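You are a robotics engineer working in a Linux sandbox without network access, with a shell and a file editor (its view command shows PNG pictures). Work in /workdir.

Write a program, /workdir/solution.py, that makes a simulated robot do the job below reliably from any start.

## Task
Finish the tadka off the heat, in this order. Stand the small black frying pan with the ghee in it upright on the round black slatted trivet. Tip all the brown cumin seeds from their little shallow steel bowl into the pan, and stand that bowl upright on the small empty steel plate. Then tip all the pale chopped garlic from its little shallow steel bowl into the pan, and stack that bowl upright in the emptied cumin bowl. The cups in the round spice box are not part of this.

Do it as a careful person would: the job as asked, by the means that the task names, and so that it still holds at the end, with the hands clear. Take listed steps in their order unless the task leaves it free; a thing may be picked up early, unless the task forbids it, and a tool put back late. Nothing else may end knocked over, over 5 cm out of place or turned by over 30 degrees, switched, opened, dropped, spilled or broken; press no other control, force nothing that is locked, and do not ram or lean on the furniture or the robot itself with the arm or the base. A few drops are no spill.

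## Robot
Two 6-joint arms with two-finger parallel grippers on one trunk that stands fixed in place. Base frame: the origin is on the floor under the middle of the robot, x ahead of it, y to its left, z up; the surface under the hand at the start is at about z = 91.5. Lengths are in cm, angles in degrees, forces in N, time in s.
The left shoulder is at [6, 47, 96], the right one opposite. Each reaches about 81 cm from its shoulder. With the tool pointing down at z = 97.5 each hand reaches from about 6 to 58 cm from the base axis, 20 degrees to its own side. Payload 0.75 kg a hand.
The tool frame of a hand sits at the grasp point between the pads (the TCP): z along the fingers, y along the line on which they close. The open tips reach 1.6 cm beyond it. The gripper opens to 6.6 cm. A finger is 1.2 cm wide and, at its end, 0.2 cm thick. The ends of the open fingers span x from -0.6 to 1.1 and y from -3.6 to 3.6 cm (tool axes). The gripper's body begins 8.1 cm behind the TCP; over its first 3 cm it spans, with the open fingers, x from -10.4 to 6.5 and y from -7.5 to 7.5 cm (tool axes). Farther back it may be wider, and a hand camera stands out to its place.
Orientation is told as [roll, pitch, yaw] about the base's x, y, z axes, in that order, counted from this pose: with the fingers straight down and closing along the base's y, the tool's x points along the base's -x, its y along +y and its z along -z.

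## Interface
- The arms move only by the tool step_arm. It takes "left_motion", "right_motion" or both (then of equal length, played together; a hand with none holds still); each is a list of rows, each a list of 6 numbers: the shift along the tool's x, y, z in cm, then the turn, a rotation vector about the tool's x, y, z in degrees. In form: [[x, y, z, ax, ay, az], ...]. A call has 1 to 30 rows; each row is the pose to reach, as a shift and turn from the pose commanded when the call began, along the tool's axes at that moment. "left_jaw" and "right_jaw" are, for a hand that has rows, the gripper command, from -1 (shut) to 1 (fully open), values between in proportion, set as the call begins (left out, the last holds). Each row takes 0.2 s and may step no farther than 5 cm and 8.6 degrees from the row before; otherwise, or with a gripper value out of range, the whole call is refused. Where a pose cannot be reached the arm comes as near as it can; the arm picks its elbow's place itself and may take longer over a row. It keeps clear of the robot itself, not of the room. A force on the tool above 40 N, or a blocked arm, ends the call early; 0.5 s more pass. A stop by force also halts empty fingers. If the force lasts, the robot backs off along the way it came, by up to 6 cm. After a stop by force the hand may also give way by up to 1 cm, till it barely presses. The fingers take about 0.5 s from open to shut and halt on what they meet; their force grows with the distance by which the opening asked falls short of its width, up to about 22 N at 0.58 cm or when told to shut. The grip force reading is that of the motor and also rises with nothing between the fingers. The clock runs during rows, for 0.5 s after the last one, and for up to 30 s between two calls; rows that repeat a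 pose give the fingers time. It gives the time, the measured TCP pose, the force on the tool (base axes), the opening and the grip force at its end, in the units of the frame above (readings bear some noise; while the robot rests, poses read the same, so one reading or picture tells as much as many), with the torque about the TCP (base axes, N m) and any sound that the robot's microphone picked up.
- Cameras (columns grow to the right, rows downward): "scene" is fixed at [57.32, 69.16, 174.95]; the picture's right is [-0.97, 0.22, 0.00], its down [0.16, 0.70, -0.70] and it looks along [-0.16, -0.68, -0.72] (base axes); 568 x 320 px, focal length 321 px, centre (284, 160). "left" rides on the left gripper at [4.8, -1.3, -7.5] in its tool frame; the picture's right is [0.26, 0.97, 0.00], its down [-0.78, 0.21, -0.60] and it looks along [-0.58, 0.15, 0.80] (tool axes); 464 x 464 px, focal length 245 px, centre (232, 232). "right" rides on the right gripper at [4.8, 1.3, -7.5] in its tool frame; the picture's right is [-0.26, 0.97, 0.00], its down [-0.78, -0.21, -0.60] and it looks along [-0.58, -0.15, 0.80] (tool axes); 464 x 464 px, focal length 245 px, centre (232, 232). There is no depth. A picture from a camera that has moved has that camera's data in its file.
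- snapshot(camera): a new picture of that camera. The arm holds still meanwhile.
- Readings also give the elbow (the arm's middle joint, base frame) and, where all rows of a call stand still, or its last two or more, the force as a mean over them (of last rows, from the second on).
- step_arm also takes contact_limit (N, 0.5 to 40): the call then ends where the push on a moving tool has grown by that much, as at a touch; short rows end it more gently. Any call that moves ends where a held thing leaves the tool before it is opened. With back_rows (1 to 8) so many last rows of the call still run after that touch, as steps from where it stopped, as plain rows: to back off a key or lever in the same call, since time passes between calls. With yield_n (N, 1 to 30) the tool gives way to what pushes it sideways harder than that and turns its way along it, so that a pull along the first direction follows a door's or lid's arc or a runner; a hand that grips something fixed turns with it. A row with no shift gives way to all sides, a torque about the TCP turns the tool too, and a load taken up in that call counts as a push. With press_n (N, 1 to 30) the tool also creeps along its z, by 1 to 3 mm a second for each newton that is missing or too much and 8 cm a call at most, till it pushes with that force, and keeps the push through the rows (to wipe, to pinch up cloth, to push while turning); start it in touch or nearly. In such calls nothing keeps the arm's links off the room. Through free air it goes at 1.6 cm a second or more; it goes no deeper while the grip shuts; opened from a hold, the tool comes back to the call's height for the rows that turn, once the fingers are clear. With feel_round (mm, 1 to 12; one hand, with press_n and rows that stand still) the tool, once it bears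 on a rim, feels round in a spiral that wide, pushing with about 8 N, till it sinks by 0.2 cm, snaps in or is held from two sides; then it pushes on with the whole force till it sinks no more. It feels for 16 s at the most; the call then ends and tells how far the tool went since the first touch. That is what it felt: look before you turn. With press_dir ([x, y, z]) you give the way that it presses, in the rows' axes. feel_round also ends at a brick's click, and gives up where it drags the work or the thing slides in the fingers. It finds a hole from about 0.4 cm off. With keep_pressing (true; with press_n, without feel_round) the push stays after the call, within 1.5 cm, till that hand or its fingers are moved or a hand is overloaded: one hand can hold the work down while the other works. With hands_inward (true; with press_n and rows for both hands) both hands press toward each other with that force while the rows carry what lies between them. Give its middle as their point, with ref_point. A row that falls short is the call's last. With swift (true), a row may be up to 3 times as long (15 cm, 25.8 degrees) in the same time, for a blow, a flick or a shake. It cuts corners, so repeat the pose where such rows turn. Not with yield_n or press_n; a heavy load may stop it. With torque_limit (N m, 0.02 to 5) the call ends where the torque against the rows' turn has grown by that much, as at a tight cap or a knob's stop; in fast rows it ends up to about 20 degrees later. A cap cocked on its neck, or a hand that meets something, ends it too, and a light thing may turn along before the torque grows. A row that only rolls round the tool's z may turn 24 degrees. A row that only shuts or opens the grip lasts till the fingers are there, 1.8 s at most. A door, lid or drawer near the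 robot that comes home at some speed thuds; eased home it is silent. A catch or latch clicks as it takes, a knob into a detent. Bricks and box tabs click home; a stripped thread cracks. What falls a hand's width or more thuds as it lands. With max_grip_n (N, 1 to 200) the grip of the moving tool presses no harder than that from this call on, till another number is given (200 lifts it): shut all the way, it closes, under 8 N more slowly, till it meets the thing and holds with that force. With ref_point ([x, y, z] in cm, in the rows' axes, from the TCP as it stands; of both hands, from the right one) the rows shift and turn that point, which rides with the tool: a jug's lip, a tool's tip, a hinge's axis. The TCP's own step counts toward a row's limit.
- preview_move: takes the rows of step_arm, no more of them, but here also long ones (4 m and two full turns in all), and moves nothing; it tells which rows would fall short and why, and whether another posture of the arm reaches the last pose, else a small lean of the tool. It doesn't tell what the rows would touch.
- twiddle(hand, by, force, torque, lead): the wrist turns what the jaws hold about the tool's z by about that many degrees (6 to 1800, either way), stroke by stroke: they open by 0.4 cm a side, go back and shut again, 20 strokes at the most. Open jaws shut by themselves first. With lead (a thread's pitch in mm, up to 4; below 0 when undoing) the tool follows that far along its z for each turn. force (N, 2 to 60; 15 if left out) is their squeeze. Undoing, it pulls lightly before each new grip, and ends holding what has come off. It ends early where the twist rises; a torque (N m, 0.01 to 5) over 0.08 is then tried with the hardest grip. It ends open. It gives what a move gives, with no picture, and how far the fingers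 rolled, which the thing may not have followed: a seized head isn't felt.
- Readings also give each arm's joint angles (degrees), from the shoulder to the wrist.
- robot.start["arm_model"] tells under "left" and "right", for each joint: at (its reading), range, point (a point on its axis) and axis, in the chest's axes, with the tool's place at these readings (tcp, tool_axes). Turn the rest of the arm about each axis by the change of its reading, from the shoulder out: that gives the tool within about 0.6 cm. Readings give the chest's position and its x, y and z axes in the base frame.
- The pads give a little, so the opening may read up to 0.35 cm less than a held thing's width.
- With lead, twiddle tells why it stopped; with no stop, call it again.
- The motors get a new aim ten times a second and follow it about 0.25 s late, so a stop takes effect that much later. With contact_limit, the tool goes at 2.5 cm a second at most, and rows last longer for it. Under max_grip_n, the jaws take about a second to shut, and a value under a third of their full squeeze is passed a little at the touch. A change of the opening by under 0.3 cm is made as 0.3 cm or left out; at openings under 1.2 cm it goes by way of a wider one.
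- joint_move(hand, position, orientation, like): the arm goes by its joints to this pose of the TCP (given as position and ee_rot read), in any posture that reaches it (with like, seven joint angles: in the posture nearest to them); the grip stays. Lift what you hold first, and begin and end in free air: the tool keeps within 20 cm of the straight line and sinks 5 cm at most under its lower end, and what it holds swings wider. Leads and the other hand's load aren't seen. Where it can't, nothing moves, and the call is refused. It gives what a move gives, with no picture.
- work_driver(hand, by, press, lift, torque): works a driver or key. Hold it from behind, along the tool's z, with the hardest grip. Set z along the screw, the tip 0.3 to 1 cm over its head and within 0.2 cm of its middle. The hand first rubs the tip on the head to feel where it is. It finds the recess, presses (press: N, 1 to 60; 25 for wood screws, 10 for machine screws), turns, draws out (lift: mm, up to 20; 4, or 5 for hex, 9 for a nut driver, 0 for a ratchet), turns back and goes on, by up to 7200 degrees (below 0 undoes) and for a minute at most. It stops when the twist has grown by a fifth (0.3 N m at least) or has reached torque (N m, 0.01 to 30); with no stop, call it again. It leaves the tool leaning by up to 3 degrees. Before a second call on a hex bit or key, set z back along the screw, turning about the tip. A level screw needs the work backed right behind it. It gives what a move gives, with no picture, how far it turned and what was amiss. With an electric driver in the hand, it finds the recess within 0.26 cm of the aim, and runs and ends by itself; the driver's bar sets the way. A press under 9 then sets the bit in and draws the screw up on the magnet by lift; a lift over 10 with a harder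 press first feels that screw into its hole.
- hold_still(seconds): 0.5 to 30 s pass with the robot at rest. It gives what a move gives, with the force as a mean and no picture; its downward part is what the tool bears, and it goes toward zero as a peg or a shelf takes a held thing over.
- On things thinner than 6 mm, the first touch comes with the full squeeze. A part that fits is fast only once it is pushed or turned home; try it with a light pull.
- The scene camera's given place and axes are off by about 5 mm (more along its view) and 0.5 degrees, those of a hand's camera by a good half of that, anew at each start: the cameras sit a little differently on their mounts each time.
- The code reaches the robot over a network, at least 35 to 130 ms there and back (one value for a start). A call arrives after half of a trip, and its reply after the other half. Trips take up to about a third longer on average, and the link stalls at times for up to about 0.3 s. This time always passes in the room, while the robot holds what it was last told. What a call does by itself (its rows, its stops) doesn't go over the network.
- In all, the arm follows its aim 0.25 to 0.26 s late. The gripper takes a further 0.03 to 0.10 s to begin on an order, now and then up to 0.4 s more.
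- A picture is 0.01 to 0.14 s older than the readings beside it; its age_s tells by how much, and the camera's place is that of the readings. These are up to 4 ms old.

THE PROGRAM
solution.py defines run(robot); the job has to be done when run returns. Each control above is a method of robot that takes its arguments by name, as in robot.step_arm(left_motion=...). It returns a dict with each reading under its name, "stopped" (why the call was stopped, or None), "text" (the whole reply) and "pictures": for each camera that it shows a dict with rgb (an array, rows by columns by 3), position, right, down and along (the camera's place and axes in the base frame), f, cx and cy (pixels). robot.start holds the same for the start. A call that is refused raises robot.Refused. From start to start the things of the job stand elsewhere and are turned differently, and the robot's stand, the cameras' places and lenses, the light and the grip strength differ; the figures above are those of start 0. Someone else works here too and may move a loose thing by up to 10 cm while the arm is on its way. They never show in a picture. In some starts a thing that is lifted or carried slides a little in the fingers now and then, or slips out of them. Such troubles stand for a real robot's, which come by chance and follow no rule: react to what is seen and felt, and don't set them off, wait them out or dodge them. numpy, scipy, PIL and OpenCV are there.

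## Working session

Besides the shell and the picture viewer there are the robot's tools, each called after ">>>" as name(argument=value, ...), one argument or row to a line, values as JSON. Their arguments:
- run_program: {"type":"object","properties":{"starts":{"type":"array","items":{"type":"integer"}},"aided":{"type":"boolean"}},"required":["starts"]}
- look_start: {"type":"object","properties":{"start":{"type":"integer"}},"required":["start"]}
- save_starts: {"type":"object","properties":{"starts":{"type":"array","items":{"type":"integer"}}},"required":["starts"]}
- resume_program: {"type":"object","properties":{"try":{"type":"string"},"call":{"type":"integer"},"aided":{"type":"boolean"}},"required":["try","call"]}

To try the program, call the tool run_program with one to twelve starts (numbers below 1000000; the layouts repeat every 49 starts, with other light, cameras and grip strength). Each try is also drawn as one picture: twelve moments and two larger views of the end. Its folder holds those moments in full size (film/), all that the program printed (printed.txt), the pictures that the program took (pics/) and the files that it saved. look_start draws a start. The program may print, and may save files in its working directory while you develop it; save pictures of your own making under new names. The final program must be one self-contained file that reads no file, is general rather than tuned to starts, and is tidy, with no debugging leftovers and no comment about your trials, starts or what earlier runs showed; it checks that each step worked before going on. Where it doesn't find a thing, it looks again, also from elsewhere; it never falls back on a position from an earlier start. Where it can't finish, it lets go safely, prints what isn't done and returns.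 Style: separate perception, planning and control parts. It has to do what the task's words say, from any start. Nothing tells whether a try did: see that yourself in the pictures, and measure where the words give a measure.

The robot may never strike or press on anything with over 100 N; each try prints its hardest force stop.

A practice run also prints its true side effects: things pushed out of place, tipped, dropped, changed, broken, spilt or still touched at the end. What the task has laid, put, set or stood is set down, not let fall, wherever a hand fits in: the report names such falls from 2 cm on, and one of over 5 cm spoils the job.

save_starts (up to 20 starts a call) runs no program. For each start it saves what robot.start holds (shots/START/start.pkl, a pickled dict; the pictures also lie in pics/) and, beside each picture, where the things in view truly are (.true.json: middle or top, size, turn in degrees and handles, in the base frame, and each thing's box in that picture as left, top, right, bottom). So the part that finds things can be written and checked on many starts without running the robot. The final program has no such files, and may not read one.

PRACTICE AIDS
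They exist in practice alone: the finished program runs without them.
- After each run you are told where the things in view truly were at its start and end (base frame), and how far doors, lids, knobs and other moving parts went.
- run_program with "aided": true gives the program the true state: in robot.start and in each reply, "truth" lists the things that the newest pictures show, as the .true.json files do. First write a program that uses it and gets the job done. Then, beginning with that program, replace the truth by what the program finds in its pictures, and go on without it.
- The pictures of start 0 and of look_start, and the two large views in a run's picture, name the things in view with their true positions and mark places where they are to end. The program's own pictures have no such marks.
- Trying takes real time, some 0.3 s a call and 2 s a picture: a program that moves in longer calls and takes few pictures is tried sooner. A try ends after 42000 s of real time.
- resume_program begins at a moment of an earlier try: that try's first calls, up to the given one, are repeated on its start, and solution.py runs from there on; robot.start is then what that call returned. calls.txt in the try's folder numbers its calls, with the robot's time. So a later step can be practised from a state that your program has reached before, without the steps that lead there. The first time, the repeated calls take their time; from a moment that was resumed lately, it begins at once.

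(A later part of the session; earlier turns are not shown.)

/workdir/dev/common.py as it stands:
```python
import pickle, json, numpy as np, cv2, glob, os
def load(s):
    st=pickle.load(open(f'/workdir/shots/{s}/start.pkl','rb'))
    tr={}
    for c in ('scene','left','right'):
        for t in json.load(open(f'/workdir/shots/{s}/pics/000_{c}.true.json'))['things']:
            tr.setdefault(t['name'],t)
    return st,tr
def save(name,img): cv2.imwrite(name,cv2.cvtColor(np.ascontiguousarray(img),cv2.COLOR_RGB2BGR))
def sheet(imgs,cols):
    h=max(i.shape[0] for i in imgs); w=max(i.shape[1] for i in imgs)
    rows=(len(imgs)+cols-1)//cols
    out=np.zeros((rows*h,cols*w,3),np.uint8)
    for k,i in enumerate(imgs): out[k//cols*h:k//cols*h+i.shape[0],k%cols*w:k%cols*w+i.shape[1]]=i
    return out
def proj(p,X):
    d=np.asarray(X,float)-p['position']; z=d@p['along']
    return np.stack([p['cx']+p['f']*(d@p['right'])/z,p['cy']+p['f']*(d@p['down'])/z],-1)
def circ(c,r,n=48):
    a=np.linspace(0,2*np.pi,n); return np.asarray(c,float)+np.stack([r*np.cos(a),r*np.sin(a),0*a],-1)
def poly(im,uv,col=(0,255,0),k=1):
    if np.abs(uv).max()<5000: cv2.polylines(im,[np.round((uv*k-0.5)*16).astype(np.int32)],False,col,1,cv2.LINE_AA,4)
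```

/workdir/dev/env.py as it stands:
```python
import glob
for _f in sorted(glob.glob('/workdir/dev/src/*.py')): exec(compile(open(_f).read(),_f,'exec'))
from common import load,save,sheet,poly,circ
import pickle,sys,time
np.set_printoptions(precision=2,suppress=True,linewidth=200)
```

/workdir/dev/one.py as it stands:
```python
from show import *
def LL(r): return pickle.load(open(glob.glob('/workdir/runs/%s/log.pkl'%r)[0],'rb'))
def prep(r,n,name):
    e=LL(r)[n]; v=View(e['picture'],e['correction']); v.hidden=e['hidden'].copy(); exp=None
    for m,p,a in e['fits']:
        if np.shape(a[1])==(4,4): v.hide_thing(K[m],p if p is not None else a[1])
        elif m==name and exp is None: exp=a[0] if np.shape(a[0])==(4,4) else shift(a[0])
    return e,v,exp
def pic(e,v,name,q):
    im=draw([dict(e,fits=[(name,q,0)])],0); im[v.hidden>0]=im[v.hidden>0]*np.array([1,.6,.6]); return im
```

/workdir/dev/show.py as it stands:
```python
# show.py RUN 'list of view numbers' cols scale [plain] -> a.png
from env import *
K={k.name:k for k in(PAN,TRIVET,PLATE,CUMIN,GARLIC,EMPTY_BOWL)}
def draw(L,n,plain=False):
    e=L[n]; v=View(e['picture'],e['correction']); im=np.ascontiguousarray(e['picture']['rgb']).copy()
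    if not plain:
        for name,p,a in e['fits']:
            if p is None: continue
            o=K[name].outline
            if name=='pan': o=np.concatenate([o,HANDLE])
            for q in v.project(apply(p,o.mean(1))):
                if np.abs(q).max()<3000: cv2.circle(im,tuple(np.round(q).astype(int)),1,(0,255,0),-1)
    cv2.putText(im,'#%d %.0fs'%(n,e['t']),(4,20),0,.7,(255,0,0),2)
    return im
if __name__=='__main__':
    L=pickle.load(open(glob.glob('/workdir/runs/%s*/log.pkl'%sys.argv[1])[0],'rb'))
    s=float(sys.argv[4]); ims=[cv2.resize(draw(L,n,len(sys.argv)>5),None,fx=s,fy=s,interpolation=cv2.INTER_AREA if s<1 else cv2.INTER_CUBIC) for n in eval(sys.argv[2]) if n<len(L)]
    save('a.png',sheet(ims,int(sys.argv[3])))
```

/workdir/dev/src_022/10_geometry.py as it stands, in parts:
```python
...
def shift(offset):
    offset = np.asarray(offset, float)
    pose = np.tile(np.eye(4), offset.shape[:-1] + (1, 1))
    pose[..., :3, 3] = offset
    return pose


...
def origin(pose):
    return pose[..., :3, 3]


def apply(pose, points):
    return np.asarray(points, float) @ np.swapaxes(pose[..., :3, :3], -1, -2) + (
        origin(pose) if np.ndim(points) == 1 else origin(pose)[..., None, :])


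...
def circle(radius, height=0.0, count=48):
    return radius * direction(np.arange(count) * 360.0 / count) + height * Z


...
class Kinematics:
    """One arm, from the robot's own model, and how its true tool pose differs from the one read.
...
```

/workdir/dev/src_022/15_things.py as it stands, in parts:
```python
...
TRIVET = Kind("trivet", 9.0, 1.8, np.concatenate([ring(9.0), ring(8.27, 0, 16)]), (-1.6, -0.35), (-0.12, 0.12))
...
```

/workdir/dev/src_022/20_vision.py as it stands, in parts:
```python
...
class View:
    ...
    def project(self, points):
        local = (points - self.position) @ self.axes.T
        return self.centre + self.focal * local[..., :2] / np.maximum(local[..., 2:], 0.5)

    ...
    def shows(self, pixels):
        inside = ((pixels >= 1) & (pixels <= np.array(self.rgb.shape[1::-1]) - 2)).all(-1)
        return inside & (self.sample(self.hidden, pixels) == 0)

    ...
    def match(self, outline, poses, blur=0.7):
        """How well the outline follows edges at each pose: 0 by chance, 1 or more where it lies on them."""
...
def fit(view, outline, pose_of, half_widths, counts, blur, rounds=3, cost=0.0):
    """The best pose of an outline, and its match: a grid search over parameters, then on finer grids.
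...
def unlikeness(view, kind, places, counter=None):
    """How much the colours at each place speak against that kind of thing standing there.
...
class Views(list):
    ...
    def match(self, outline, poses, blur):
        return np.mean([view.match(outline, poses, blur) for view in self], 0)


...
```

View /workdir/runs/022_start24/film.png

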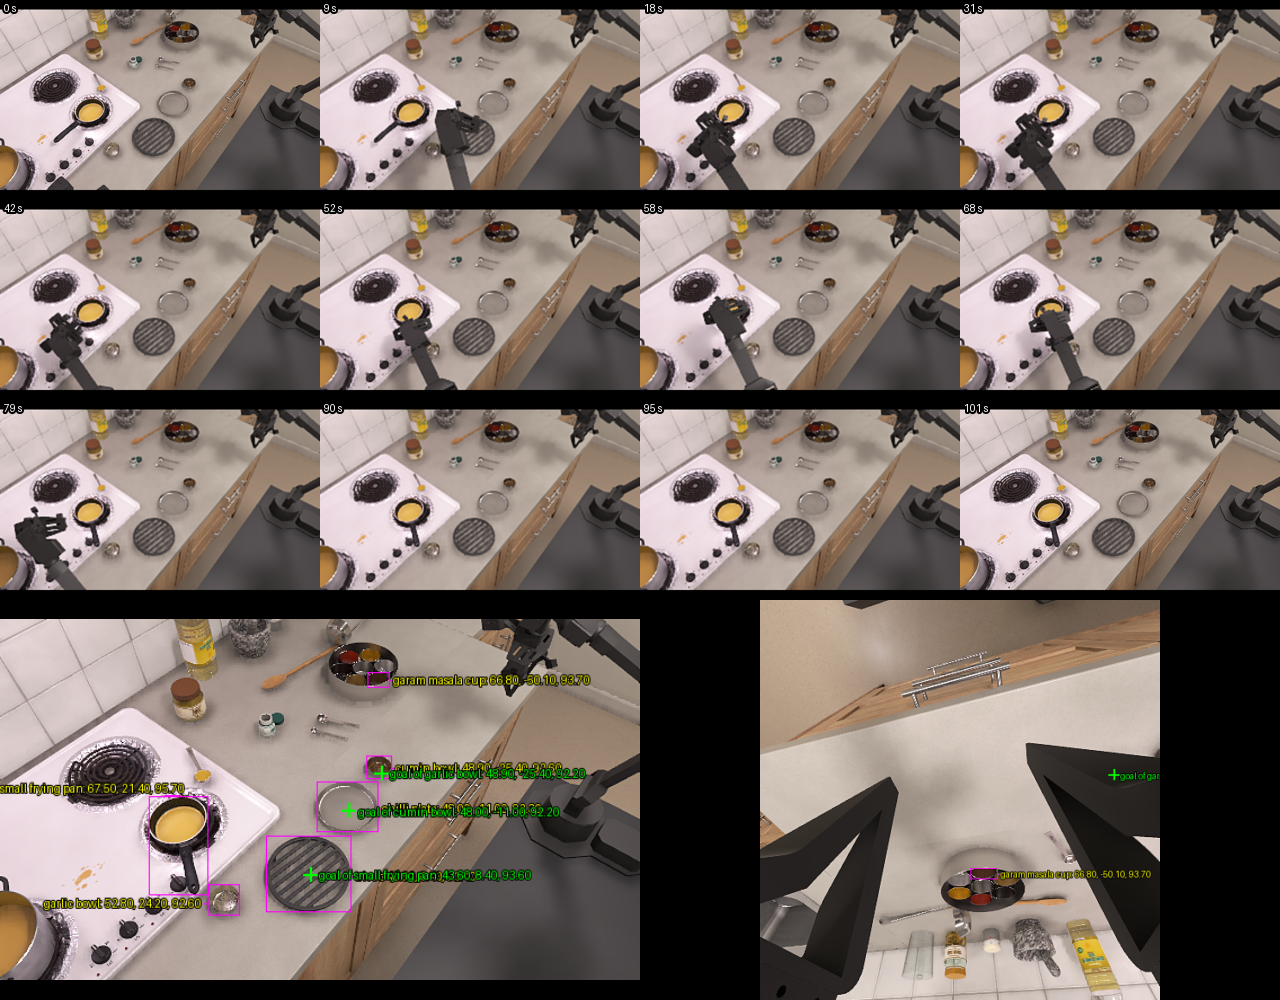

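```bash
cd /workdir; for d in runs/022_*; do echo $d $(stat -c %y $d/printed.txt $d/dev.txt $d/film.png | cut -c12-19) $(tail -1 $d/calls.txt); done; for s in 29 14 33 6 9 11 15 17 18 21 22; do echo "== $s:" $(grep -E "swing left|clear_h|plan_relay|>>|!!|none" runs/022_start$s/dev.txt | cut -c1-50 | tr -s ' ' | tr '\n' ';'); awk '/put garlic/{f=1} f' runs/022_start$s/dev.txt | awk '/aim_at plate/{g=1} g' | grep -E "lowered|release|lean #" | sed -e 's/match \[[^]]*\]//' -e 's/off \[[^]]*\]//' -e 's/yaw [-0-9.]* //g' -e 's/  */ /g' | tr '\n' ';' | cut -c1-420; echo; done; cd dev; python -c "
from env import *
st,_=load(24)
for s in('left','right'):
    k=Kinematics(st['arm_model'][s],np.array(st['chest position'])); print(k.low,k.high,k.home)"; grep -h "out of reach" ../runs/0*/dev.txt | cut -c1-260 | sort | uniq -c | sort -rn | head -4; grep -l "out of reach" ../runs/0*/dev.txt
```

```text
runs/022_start11 03:54:35 07:02:20 00:00:00 201 293.6 s step_arm
runs/022_start14 03:54:03 06:52:36 00:00:00 173 264.1 s step_arm
runs/022_start15 03:54:33 07:12:13 00:00:00 202 307.3 s step_arm
runs/022_start17 03:54:17 07:08:50 00:00:00 204 306.7 s step_arm
runs/022_start18 03:54:18 07:13:57 00:00:00 223 344.6 s step_arm
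runs/022_start21 03:54:03 07:01:07 00:00:00 203 300.4 s step_arm
runs/022_start22 03:54:35 07:21:12 00:00:00 227 344.4 s step_arm
runs/022_start24 03:56:12 03:56:12 00:00:00 69 100.5 s step_arm
runs/022_start29 03:54:03 07:16:51 00:00:00 212 326.7 s step_arm
runs/022_start33 03:54:19 07:30:03 00:00:00 321 453.1 s step_arm
runs/022_start6 03:54:19 06:28:00 00:00:00 266 396.4 s step_arm
runs/022_start9 04:45:46 07:15:11 00:00:00 190 291.7 s step_arm
== 29: 22 swing left 140.66666666666666; 210 plan_relay garlic bowl ;
 lowered to [-0.16 0.04 -0.08]; release true [ 43.2 -19.6 96. ] tilt 5; lean #44 12 to -88 true [ 43.4 -19.7 95.7] tilt 8; lowered to [-0.01 0.18 0.05]; lean #50 2 to -127 true [ 43.4 -19.8 95.8] tilt 4;

== 14:
 lowered to [-0.04 0.12 -0.26]; release true [31. -9.8 96.2] tilt 7; lean #35 14 to -58 true [ 31. -10.1 95.8] tilt 12; lowered to [-0.01 -0.22 -0.01]; lean #41 4 to 8 true [ 31.3 -10.4 95.9] tilt 0;

== 33: 46 swing left 130.95833333333331; >> stopped in row 1 (left hand): the force on th; >> stopped in row 1 (left hand): the force on th; 116 plan_relay cumin bowl ; 205 plan_relay cumin bowl ; 323 plan_relay garlic bowl ;
 lowered to [-0.12 -0.12 -0.02]; release true [ 48.8 -11.4 95.9] tilt 6; lean #68 15 to 165 true [ 48.8 -11.3 95.8] tilt 13; lowered to [-0.09 -0.09 -0.02]; lean #74 7 to 0 true [ 48.8 -11.3 95.8] tilt 5;

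== 6: 24 swing left 106.33333333333333; 208 plan_relay garlic bowl ;
 lowered to [-0.12 0.03 -0.1 ]; release true [ 28.4 -32.7 95.9] tilt 2; lean #44 21 to -91 true [ 28.5 -32.8 95.8] tilt 18; lowered to [-0.36 -0.04 -0.12]; lean #50 18 to 82 true [ 28.5 -33.2 95.8] tilt 15; lowered to [0.09 0. 0.29]; lean #56 18 to 95 true [ 28.5 -33.2 95.8] tilt 15; lowered to [-0.01 0.1 -0.06]; lean #62 3 to 31 true [ 28.5 -33.2 95.9] tilt 0;

== 9: !! the garlic bowl is out of the left hand's r; !! the garlic bowl is out of the left hand's re; !! the garlic bowl is out of the left hand's rea; 140 clear_handle; 160 swing left 58.20833333333333;
 lowered to [-0.06 0.07 -0.16]; release true [ 29.4 -13. 96.2] tilt 5; lean #42 20 to -23 true [ 29.8 -13.2 95.8] tilt 16; lowered to [ 0.08 -0.09 0.08]; lean #48 5 to 127 true [ 30.2 -13.4 95.8] tilt 8;

== 11: 22 swing left 112.24999999999999; none #13 trivet [38.66 -1.05 93.3 ] [12. 12. ; none #14 trivet [38.66 -1.05 93.3 ] [12. 12. ; 204 plan_relay garlic bowl ;
 lowered to [ 0.11 -0.01 -0.14]; release true [ 41.9 -20.9 95.9] tilt 3; lean #47 8 to 165 true [ 41.9 -20.7 95.8] tilt 6;

== 15: 23 swing left 104.20833333333333; 208 plan_relay garlic bowl ;
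 lowered to [ 0.09 0.2 -0.15]; release true [ 39.5 -16.5 96. ] tilt 4; lean #44 2 to -138 true [ 39.6 -16.5 95.9] tilt 0;

== 17: 22 swing left 117.91666666666667; 210 plan_relay garlic bowl ;
 lowered to [ 0.15 0.11 -0.11]; release true [ 42.5 -15.6 95.8] tilt 3; lean #44 9 to -115 true [ 42.5 -15.7 95.8] tilt 8;

== 18: 66 plan_relay cumin bowl ;
 lowered to [ 0.08 0.08 -0.29]; release true [ 30. -16. 96.] tilt 6; lean #41 13 to -31 true [ 30.1 -16.3 95.8] tilt 13; lowered to [ 0.07 -0.15 0.05]; lean #47 5 to -49 true [ 29.9 -16.2 95.8] tilt 2;

== 21: 20 swing left 108.7916666666667; 203 plan_relay garlic bowl ;
 lowered to [-0.13 0.17 -0.1 ]; release true [ 42.9 -19.5 95.8] tilt 6; lean #44 7 to -122 true [ 42.9 -19.6 95.8] tilt 5;

== 22: 20 swing left 117.70833333333333; 212 plan_relay garlic bowl ;
 lowered to [-0.03 -0.01 -0.12]; release true [ 44.8 -18.2 96. ] tilt 4; lean #44 11 to 16 true [ 44.9 -18. 95.8] tilt 10; lowered to [0.06 0.04 0.02]; lean #50 6 to 63 true [ 45.2 -17.9 95.8] tilt 3;

[-175.      8.78   -9.23 -175.   -105.04 -175.04] [175.   182.78 166.77 175.   125.96 174.96] [  0.13  98.06  79.57  -0.08 108.84   0.14]
[-175.      8.8    -9.21 -175.   -105.04 -174.95] [175.   182.8  166.79 175.   125.96 175.05] [  0.04  98.07  79.5   -0.05 108.85   0.2 ]
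      1    >> None ['left hand out of reach, approached as far as the arm can: row 6 (row 6: the arm is stretched; short by 0.8 cm and 0.0 degrees)']
      1    >> None ['left hand out of reach, approached as far as the arm can: row 3 (row 3: joint 6 at its end (1 is at the shoulder); short by 0.8 cm and 5.0 degrees)']
      1    >> None ['left hand out of reach, approached as far as the arm can: row 25 (row 25: joint 2 at its end (1 is at the shoulder); short by 1.3 cm and 1.0 degrees)']
      1    >> None ['left hand out of reach, approached as far as the arm can: row 2 (row 2: the arm is stretched; short by 1.9 cm and 1.0 degrees)']
../runs/022_start24/dev.txt
```

```bash
cd /workdir; sed -n 8,52p runs/022_start33/dev.txt | cut -c1-120 | grep -v "^ *none"; echo; grep -A12 "inspect left pan" runs/022_start29/dev.txt | head -14| cut -c1-110; echo; grep -E "hand_error|swing left" runs/022_start{6,11,15,17,21,22}/dev.txt | awk -F: '{c[$1]++; if(c[$1]>1&&c[$1]<5) printf "%s", (c[$1]==2?"\n"$1:"") $2}' | tr -s ' '; cd dev; python show.py 022_start24 '[6,7,8,14]' 4 0.8; cp a.png b.png; python show.py 022_start11 '[13,14,15,16]' 4 0.8; python -c "
from PIL import Image
a,b=Image.open('b.png'),Image.open('a.png'); c=Image.new('RGB',(a.width,a.height*2)); c.paste(a,(0,0)); c.paste(b,(0,a.height)); c.save('a.png')"
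```

```text
  12 inspect left pan  (14.0,9.5,5.0)
   sight #6 pan [74.  19.6 96.2]@95 moved 1.7 vis 100 true [72.9  17.69 96.4 ] yaw 96.0 tilt 0
   sight #7 pan [73.2 20.  96.5]@93 moved 0.9 vis 100 true [72.9  17.69 96.4 ] yaw 96.0 tilt 0
   sight #8 pan [73.  18.7 96.7]@95 moved 1.3 vis 56 true [72.9  17.69 96.4 ] yaw 96.0 tilt 0
   hand_error [-5.5  3.4 -5.6] disagree 0.60
   sight #9 pan [74.1 19.6 95.8]@95 moved 1.4 vis 100 true [72.9  17.69 96.4 ] yaw 96.0 tilt 0
   sight #10 pan [74.5 19.1 95.8]@95 moved 0.6 vis 100 true [72.9  17.69 96.4 ] yaw 96.0 tilt 0
   sight #11 pan [73.  18.4 97.6]@95 moved 1.6 vis 52 true [72.9  17.69 96.4 ] yaw 96.0 tilt 0
   hand_error [-9.6  5.  -1.4] disagree 0.44
   sight #12 pan [74.  19.5 96. ]@95 moved 1.5 vis 100 true [72.9  17.69 96.4 ] yaw 96.0 tilt 0
   sight #13 pan [74.5 19.1 95.6]@95 moved 0.7 vis 100 true [72.9  17.69 96.4 ] yaw 96.0 tilt 0
   sight #14 pan [73.4 18.3 97.4]@95 moved 1.4 vis 54 true [72.9  17.69 96.4 ] yaw 96.0 tilt 0
   hand_error [-8.9  6.2 -0.7] disagree 0.39
   sight #15 pan [74.1 19.5 96.2]@95 moved 1.5 vis 100 true [72.9  17.69 96.4 ] yaw 96.0 tilt 0
   sight #16 pan [74.6 19.  95.7]@96 moved 0.7 vis 100 true [72.9  17.69 96.4 ] yaw 96.0 tilt 0
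   sight #17 pan [73.  18.5 97.6]@95 moved 1.7 vis 54 true [72.9  17.69 96.4 ] yaw 96.0 tilt 0
   hand_error [-13.4   4.1   1.9] disagree 0.51
   sight #18 pan [74.1 19.6 96. ]@95 moved 1.5 vis 100 true [72.9  17.69 96.4 ] yaw 96.0 tilt 0
   sight #19 pan [74.4 19.2 95.6]@95 moved 0.5 vis 100 true [72.9  17.69 96.4 ] yaw 96.0 tilt 0
   sight #20 pan [73.4 18.3 97.4]@95 moved 1.4 vis 54 true [72.9  17.69 96.4 ] yaw 96.0 tilt 0
   hand_error [-5.3  6.4 -4.2] disagree 0.32
   = [72.5 17.9 96.4]@95 skew [-5.9  2.4 -5. ] h 0.60 bias [-0.15 -2.75]
  46 swing left 130.95833333333331
  63 inspect left pan  (14.0,9.5,5.0)
   sight #21 pan [73.7 16.7 97.9]@134 moved 1.9 vis 77 true [73.6 18.5 96.4] yaw 135.0 tilt 0
   sight #22 pan [73.7 16.9 95.5]@134 moved 0.2 vis 79 true [73.6 18.5 96.4] yaw 135.0 tilt 0
   sight #23 pan [73.7 17.5 95.9]@133 moved 0.6 vis 67 true [73.6 18.5 96.4] yaw 135.0 tilt 0
   hand_error [ 3.8 -4.4  2. ] disagree 0.03
   = [73.7 18.  96.2]@133 skew [-2.3 -2.1 -2.8] h 0.80 bias [-0.15 -2.75]
  shut gap 1.82
  match 1.67  grip #24 [ 0.05 -0.21 -0.39] [-0.5 -1.5 -0. ] gap 1.84 at [73.78 18.25 99.6 ] tilt 2 true [ 73.55  18.46 1
  >> stopped in row 1 (left hand): the force on the tool passed its limit at 40 N (the readings are from after the stop)
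  >> stopped in row 1 (left hand): the force on the tool passed its limit at 40 N (the readings are from after the stop)
  91 aim_at trivet [[2.0, 2.0, 1.3], [12.0, 12.0, 1.3]]
   match 1.64   grip #25 [ 0.04 -0.2  -0.55] [-0.3 -2.  -0. ] gap 1.82 at [ 48.6   11.62 100.51] tilt 1 true [ 48.6   11
   = [48.1 11.2 93.3]@0 True
  91 set_down [48.1 11.2 96.6]@127
   lowered to [-0.07 -0.02 -0.2 ]
   release true [48.1  11.39 96.4 ] yaw 127.0 tilt 3
   ends p [48.2  11.29 96.5 ] yaw 127.0 tilt 0 c [ 43.9 -27.9  93.7] yaw 123.0 tilt 0 g [51.2 28.7 93.7] yaw -24.0 tilt 
  sight #26 pan [48.1 10.6 96.4]@126 moved 0.5 vis 96 true [48.2  11.29 96.5 ] yaw 127.0 tilt 0
  sight #26 trivet [48.1 10.7 93.4]@0 moved 0.4 vis 60 true [48.2 11.4 93.3] yaw 5.0 tilt 0
 107 tip cumin bowl
  116 plan_relay cumin bowl  
   [39.  -2.  93.7] (right,1) (left,-1)

  13 inspect left pan  (14.0,9.5,5.0)
   sight #6 pan [72.1 17.3 95.9]@89 moved 1.8 vis 100 true [72.78 17.68 96.4 ] yaw 95.0 tilt 0
   sight #7 pan [72.4 17.2 96.6]@88 moved 0.3 vis 96 true [72.78 17.68 96.4 ] yaw 95.0 tilt 0
   sight #8 pan [72.6 17.2 96.4]@89 moved 0.3 vis 65 true [72.78 17.68 96.4 ] yaw 95.0 tilt 0
   hand_error [2.2 0.8 1.9] disagree 0.09
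   = [72.6 17.2 96.4]@89 skew [ 1.1  2.1 -0.4] h -0.59 bias [-0.31  0.21]
  22 swing left 140.66666666666666
  39 inspect left pan  (14.0,9.5,5.0)
   sight #9 pan [73.6 18.4 96.6]@147 moved 1.5 vis 100 true [73.24 18.08 96.4 ] yaw 148.0 tilt 0
   sight #10 pan [73.4 18.5 95.9]@147 moved 0.2 vis 100 true [73.24 18.08 96.4 ] yaw 148.0 tilt 0
   sight #11 pan [73.2 18.3 95.9]@145 moved 0.2 vis 69 true [73.24 18.08 96.4 ] yaw 148.0 tilt 0
   hand_error [-1.5 -1.6 -1.9] disagree 0.03
   = [73.1 18.3 96. ]@145 skew [-0.4  0.5 -2.2] h -0.28 bias [-0.31  0.21]
  shut gap 1.78


runs/022_start6/dev.txt hand_error [-1.1 -1.3 -0.9] disagree 0.01 24 swing left 106.33333333333333 hand_error [0.5 0.1 0.3] disagree 0.02
runs/022_start11/dev.txt hand_error [ 0.4 -0.7 -2.3] disagree 0.13 22 swing left 112.24999999999999 hand_error [0.1 0.1 1.8] disagree 0.05
runs/022_start15/dev.txt hand_error [ 0.3 -1.3 0.4] disagree 0.02 23 swing left 104.20833333333333 hand_error [-1.2 1. 1. ] disagree 0.04
runs/022_start17/dev.txt hand_error [-0.8 -1.5 -0.5] disagree 0.03 22 swing left 117.91666666666667 hand_error [0.6 0.6 0.5] disagree 0.01
runs/022_start21/dev.txt hand_error [ 1.2 -0.8 -0.4] disagree 0.05 20 swing left 108.7916666666667 hand_error [-1. -0.1 0.8] disagree 0.03
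runs/022_start22/dev.txt hand_error [-0.7 -1.6 -0.4] disagree 0.02 20 swing left 117.70833333333333 hand_error [0.8 0.6 0.6] disagree 0.01
```

View /workdir/dev/a.png

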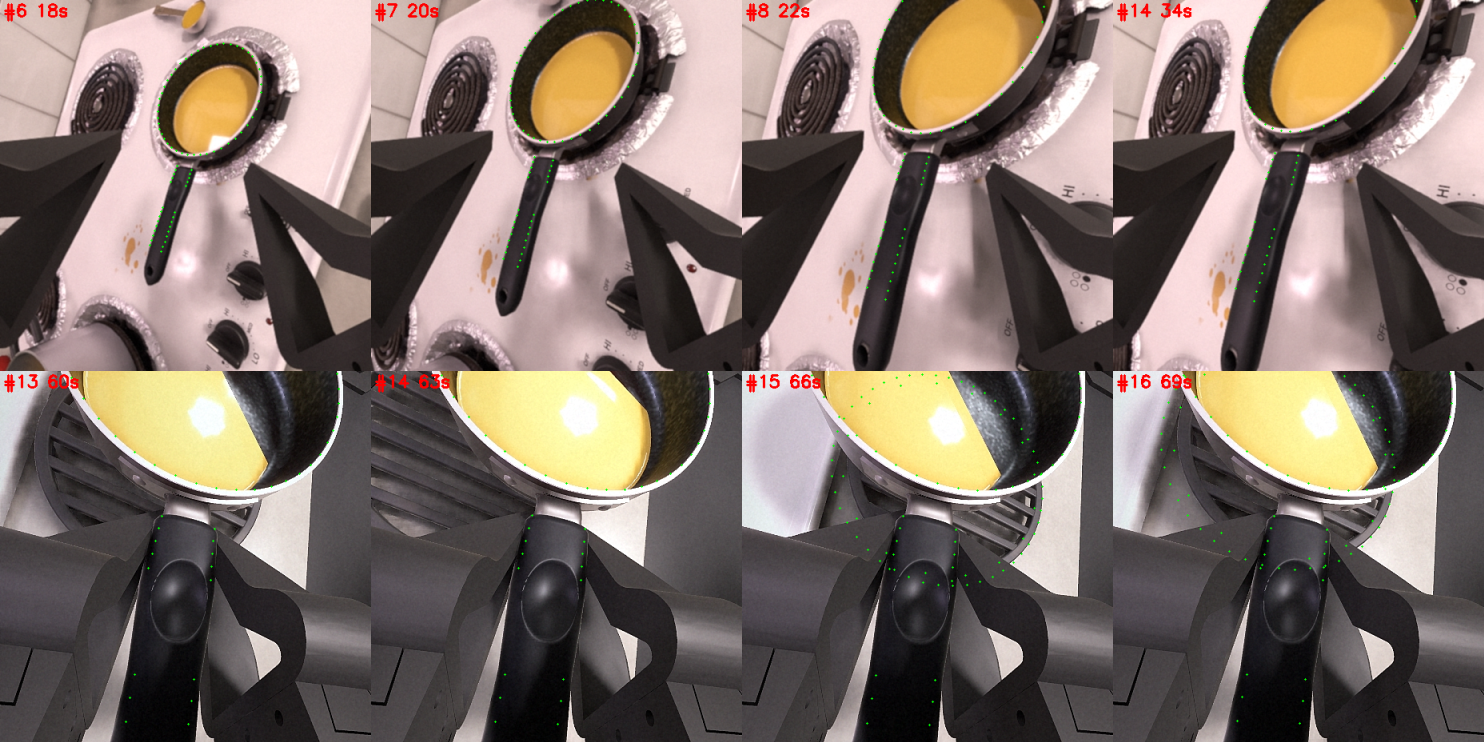

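```bash
cd /workdir; sed -n 8,42p runs/022_start11/dev.txt | cut -c1-170; echo; grep -A1 -E "shut gap 1\.|shut gap 2\." runs/02[12]_*/dev.txt | grep grip | sed -e 's/runs.//' -e 's/.dev.txt-//' -e 's/at \[[^]]*\]//' -e 's/true \[[^]]*\]//' | tr -s ' ' | cut -c1-110
```

```text
  13 inspect left pan  (14.0,9.5,5.0)
   sight #6 pan [63.8  8.2 96.9]@97 moved 1.3 vis 100 true [62.78  7.68 96.4 ] yaw 95.0 tilt 0
   sight #7 pan [63.8  8.5 96.3]@100 moved 0.2 vis 100 true [62.78  7.68 96.4 ] yaw 95.0 tilt 0
   sight #8 pan [63.6  8.3 96.1]@100 moved 0.2 vis 65 true [62.78  7.68 96.4 ] yaw 95.0 tilt 0
   hand_error [ 0.4 -0.7 -2.3] disagree 0.13
   = [63.9  8.4 96.4]@100 skew [ 3.  -3.8 -0.7] h 0.59 bias [-0.56 -0.37]
  22 swing left 112.24999999999999
  34 inspect left pan  (14.0,9.5,5.0)
   sight #9 pan [63.4  8.3 96. ]@111 moved 0.2 vis 100 true [62.97  7.81 96.4 ] yaw 109.0 tilt 0
   sight #10 pan [63.6  8.3 95.9]@114 moved 0.2 vis 90 true [62.97  7.81 96.4 ] yaw 109.0 tilt 0
   sight #11 pan [63.6  8.4 95.8]@112 moved 0.1 vis 65 true [62.97  7.81 96.4 ] yaw 109.0 tilt 0
   hand_error [0.1 0.1 1.8] disagree 0.05
   = [63.5  8.3 95.8]@112 skew [ 3.  -3.7  1.1] h 0.94 bias [-0.56 -0.37]
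  shut gap 1.78
  match 1.77  grip #12 [ 0.05  0.17 -1.05] [ -2.5 -10.   -0. ] gap 1.76 at [63.31  8.25 98.91] tilt 11 true [ 62.97   7.91 100.4 ] yaw 109.0 tilt 9
  60 aim_at trivet [[2.0, 2.0, 1.3], [12.0, 12.0, 1.3]]
   match 1.63   grip #13 [-0.01  0.16 -1.03] [ -2.7 -10.   -0.1] gap 1.76 at [ 38.69  -1.03 100.36] tilt 0 true [ 37.8   -1.25 100.9 ] yaw 90.0 tilt 3
   none #13 trivet [38.66 -1.05 93.3 ] [12.  12.   1.3]
   = [38.7 -1.  93.3]@0 False
  63 aim_at trivet [[2.0, 2.0, 1.3], [12.0, 12.0, 1.3]]
   match 1.59   grip #14 [-0.01  0.19 -1.  ] [-3.  -9.7 -0.1] gap 1.76 at [ 34.29  -1.39 100.48] tilt 1 true [ 33.38  -1.55 101.  ] yaw 89.0 tilt 3
   none #14 trivet [38.66 -1.05 93.3 ] [12.  12.   1.3]
   = [38.7 -1.  93.3]@0 False
  66 aim_at trivet [[2.0, 2.0, 1.3], [12.0, 12.0, 1.3]]
   match 1.66   grip #15 [ 0.02  0.16 -0.99] [-3.2 -9.7 -0.1] gap 1.76 at [ 43.04  -0.52 100.55] tilt 0 true [ 42.2   -0.75 101.  ] yaw 90.0 tilt 3
   = [40.5  0.1 93.3]@0 False
  69 aim_at trivet [[2.0, 2.0, 1.3], [12.0, 12.0, 1.3]]
   match 1.64   grip #16 [-0.01  0.19 -0.94] [-3.2 -9.5 -0.1] gap 1.76 at [ 40.3    0.16 100.58] tilt 0 true [ 39.5   -0.05 100.6 ] yaw 90.0 tilt 3
   = [40.5  0.3 93.3]@0 True
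  69 set_down [40.5  0.3 96.6]@94
   lowered to [-0.04  0.1  -0.35]
   release true [39.5   0.75 96.7 ] yaw 90.0 tilt 5
   ends p [39.53  0.45 96.5 ] yaw 92.0 tilt 0 c [ 41.4 -35.2  93.7] yaw -156.0 tilt 0 g [30.4 23.9 93.7] yaw 60.0 tilt 0
  sight #17 pan [40.2  0.7 96.1]@94 moved 0.4 vis 94 true [39.53  0.45 96.5 ] yaw 92.0 tilt 0
  sight #17 trivet [39.5 -0.8 92.8]@0 moved 1.4 vis 79 true [38.5 -1.  93.3] yaw -10.0 tilt 0

021_start13 match 1.76 grip #12 [-0.1 0.01 -1.25] [ 0.5 -10.5 0. ] gap 1.81 tilt 11 yaw 118.0 tilt 10
021_start14 match 1.70 grip #12 [-0.25 0.25 -0.94] [ 1.8 -8.5 -0. ] gap 1.79 tilt 9 yaw 98.0 tilt 9
021_start20 match 1.74 grip #9 [-0.15 -0.02 -0.54] [ 0. -8.7 -0. ] gap 1.7 tilt 9 yaw 97.0 tilt 7
021_start27 match 1.71 grip #12 [ 0.1 -0.06 -1.25] [ -0.5 -10.5 0.1] gap 1.8 tilt 11 yaw 120.0 tilt 10
021_start29 match 1.66 grip #18 [-0.15 0.12 -1.18] [-0.3 -9.7 -0. ] gap 1.81 tilt 10 yaw 146.0 tilt 9
021_start3 match 1.76 grip #12 [ 0.07 0.05 -1.11] [ 0.5 -9.5 0. ] gap 1.78 tilt 9 yaw 111.0 tilt 8
021_start33 match 1.72 grip #12 [-0.01 -0.26 -1.65] [ -1. -12.5 -0.1] gap 1.81 tilt 13 yaw 132.0 tilt 11
021_start36 match 1.74 grip #12 [ 0.31 0.16 -2.8 ] [ -1. -14.7 -0.1] gap 1.89 tilt 15 yaw 116.0 tilt 14
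021_start39 match 1.74 grip #9 [-0.04 0.01 -1.87] [ -0.8 -13. 0.1] gap 1.82 tilt 13 yaw 96.0 tilt 13
021_start5 match 1.76 grip #9 [-0.17 0.13 -2.43] [ 0.7 -15. -0. ] gap 1.89 tilt 16 yaw 100.0 tilt 14
021_start8 match 1.67 grip #12 [-0.24 0.37 -1.09] [ 0.3 -10.2 0. ] gap 1.81 tilt 11 yaw 122.0 tilt 9
022_start11 match 1.77 grip #12 [ 0.05 0.17 -1.05] [ -2.5 -10. -0. ] gap 1.76 tilt 11 yaw 109.0 tilt 9
022_start14 match 1.67 grip #9 [-0.2 0.13 -1.18] [ 1. -10. 0.] gap 1.82 tilt 11 yaw 96.0 tilt 9
022_start15 match 1.72 grip #12 [ 0.02 0.02 -1.45] [ 0.8 -11.7 0.1] gap 1.82 tilt 12 yaw 105.0 tilt 12
022_start17 match 1.75 grip #12 [-0.21 0.21 -0.66] [ 0. -8.7 -0. ] gap 1.7 tilt 8 yaw 124.0 tilt 7
022_start18 match 1.69 grip #9 [ 0.13 0.11 -1.32] [ 0.8 -10.7 0.1] gap 1.8 tilt 11 yaw 97.0 tilt 11
022_start21 match 1.74 grip #12 [-0.01 -0.13 -1.35] [ 0.8 -11.5 0.1] gap 1.8 tilt 12 yaw 110.0 tilt 11
022_start22 match 1.74 grip #12 [ 0.18 0.07 -0.74] [ 0.2 -5. 0. ] gap 1.8 tilt 5 yaw 122.0 tilt 4
022_start29 match 1.75 grip #12 [-0.26 -0.07 -1.21] [ -0.5 -10. -0. ] gap 1.78 tilt 10 yaw 147.0 tilt 9
022_start33 match 1.67 grip #24 [ 0.05 -0.21 -0.39] [-0.5 -1.5 -0. ] gap 1.84 tilt 2 yaw 132.0 tilt 2
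022_start6 match 1.69 grip #12 [-0.09 0.18 -1.12] [ -1. -10.2 -0. ] gap 1.71 tilt 11 yaw 110.0 tilt 10
022_start9 match 1.66 grip #9 [-0.2 -0.06 -0.88] [ 1.2 -8.2 0. ] gap 1.71 tilt 8 yaw 95.0 tilt 7
```

```bash
cd /workdir/dev; python show.py 022_start11 '[9,10,11,12]' 4 0.8
```

```text
(no output)
```

View /workdir/dev/a.png

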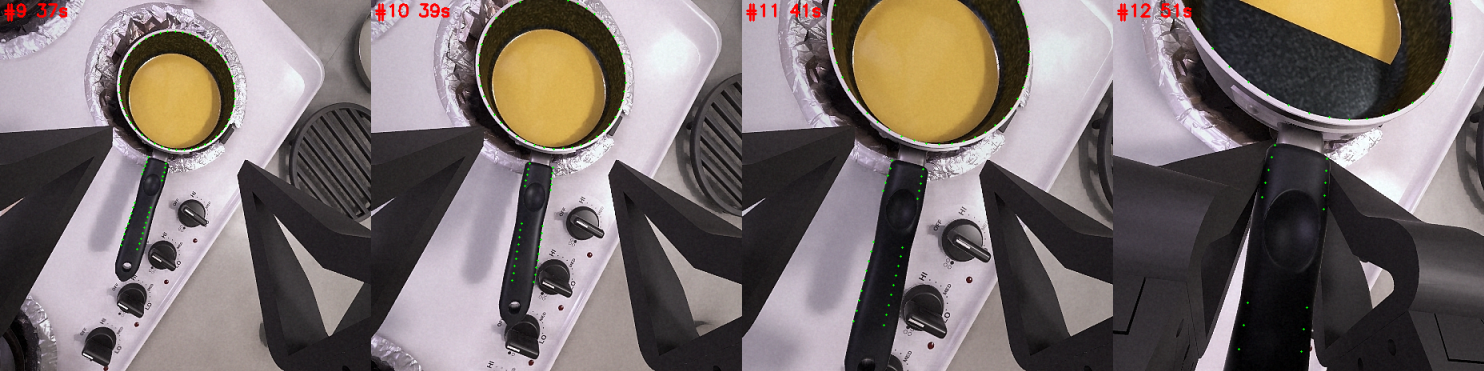

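```bash
cd /workdir/dev; cat > t4.py <<'E'
from one import *
import re
ims=[]
for n in (13,14,15,16):
    e,v,exp=prep('022_start11',n,'trivet')
    mid=np.array([39.3,-.8,93.3])
    p,m=fit(v,TRIVET.outline,lambda q:shift(mid+q),[1,1,1.6],[11,11,11],2.)
    print(n,origin(p),'match %.2f'%m,'unlike %.2f'%unlikeness(v,TRIVET,origin(p)[None])[0],'vis %.2f'%v.shows(v.project(apply(p,circle(9.)))).mean(),[None if f[1] is None else origin(f[1]) for f in e['fits'] if f[0]=='trivet'])
    ims.append(cv2.resize(pic(e,v,'trivet',p),None,fx=.8,fy=.8))
save('a.png',sheet(ims,4))
for d in sorted(glob.glob('/workdir/runs/02[12]_*')):
    L=pickle.load(open(d+'/log.pkl','rb')); out=[]
    for n,e in enumerate(L):
        f=[f for f in e['fits'] if f[0]=='trivet' and np.shape(f[2][1])==(2,3) and f[2][1][0][2]==1.3]
        if f and f[0][1] is not None:
            _,v,exp=prep(d.split('/')[-1],n,'trivet'); p=f[0][1]
            out.append('%.2f/%.2f/v%.2f/dz%.1f'%(v.match(TRIVET.outline,p[None])[0],unlikeness(v,TRIVET,origin(p)[None])[0],v.shows(v.project(apply(p,circle(9.)))).mean(),origin(p)[2]-93.3))
        elif f: out.append('none')
    print(d[-11:],*out,end=' | ')
E
python t4.py
```

```text
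13 [40.27  0.1  93.18] match 0.59 unlike 0.00 vis 0.25 [None]
14 [39.6  -1.93 94.58] match 0.12 unlike 0.00 vis 0.02 [None]
15 [39.7 -0.6 91.9] match 0.75 unlike 0.00 vis 0.23 [array([40.54,  0.14, 92.86])]
16 [39.97 -0.2  92.74] match 0.59 unlike 0.00 vis 0.25 [array([40.49,  0.29, 93.48])]
021_start13 0.86/0.00/v0.25/dz-0.5 | 021_start14 1.00/0.00/v0.27/dz0.2 | 021_start20 1.08/0.00/v0.27/dz0.5 | 021_start24 0.97/0.00/v0.25/dz0.2 | 021_start27 0.77/0.00/v0.21/dz-0.9 | 021_start29 1.06/0.00/v0.27/dz1.0 | /021_start3 1.06/0.00/v0.25/dz-0.3 | 021_start33 0.78/0.00/v0.23/dz-1.0 | 021_start36 0.74/0.00/v0.19/dz-0.6 | 021_start39 1.01/0.00/v0.25/dz-0.7 | /021_start5 1.14/0.00/v0.27/dz-0.2 | /021_start8 0.99/0.00/v0.27/dz-0.8 | 022_start11 none none 0.72/0.00/v0.23/dz-0.4 0.70/0.00/v0.27/dz0.2 | 022_start14 0.94/0.00/v0.25/dz0.3 | 022_start15 0.89/0.00/v0.21/dz-0.8 | 022_start17 1.02/0.00/v0.25/dz-0.6 | 022_start18 0.67/0.00/v0.27/dz1.0 | 022_start21 0.84/0.00/v0.21/dz0.3 | 022_start22 0.90/0.00/v0.23/dz-0.2 | 022_start24 | 022_start29 1.12/0.00/v0.27/dz-0.4 | 022_start33 0.95/0.00/v0.23/dz-0.4 | /022_start6 0.90/0.00/v0.23/dz-0.4 | /022_start9 0.96/0.00/v0.25/dz-0.2 | 
```

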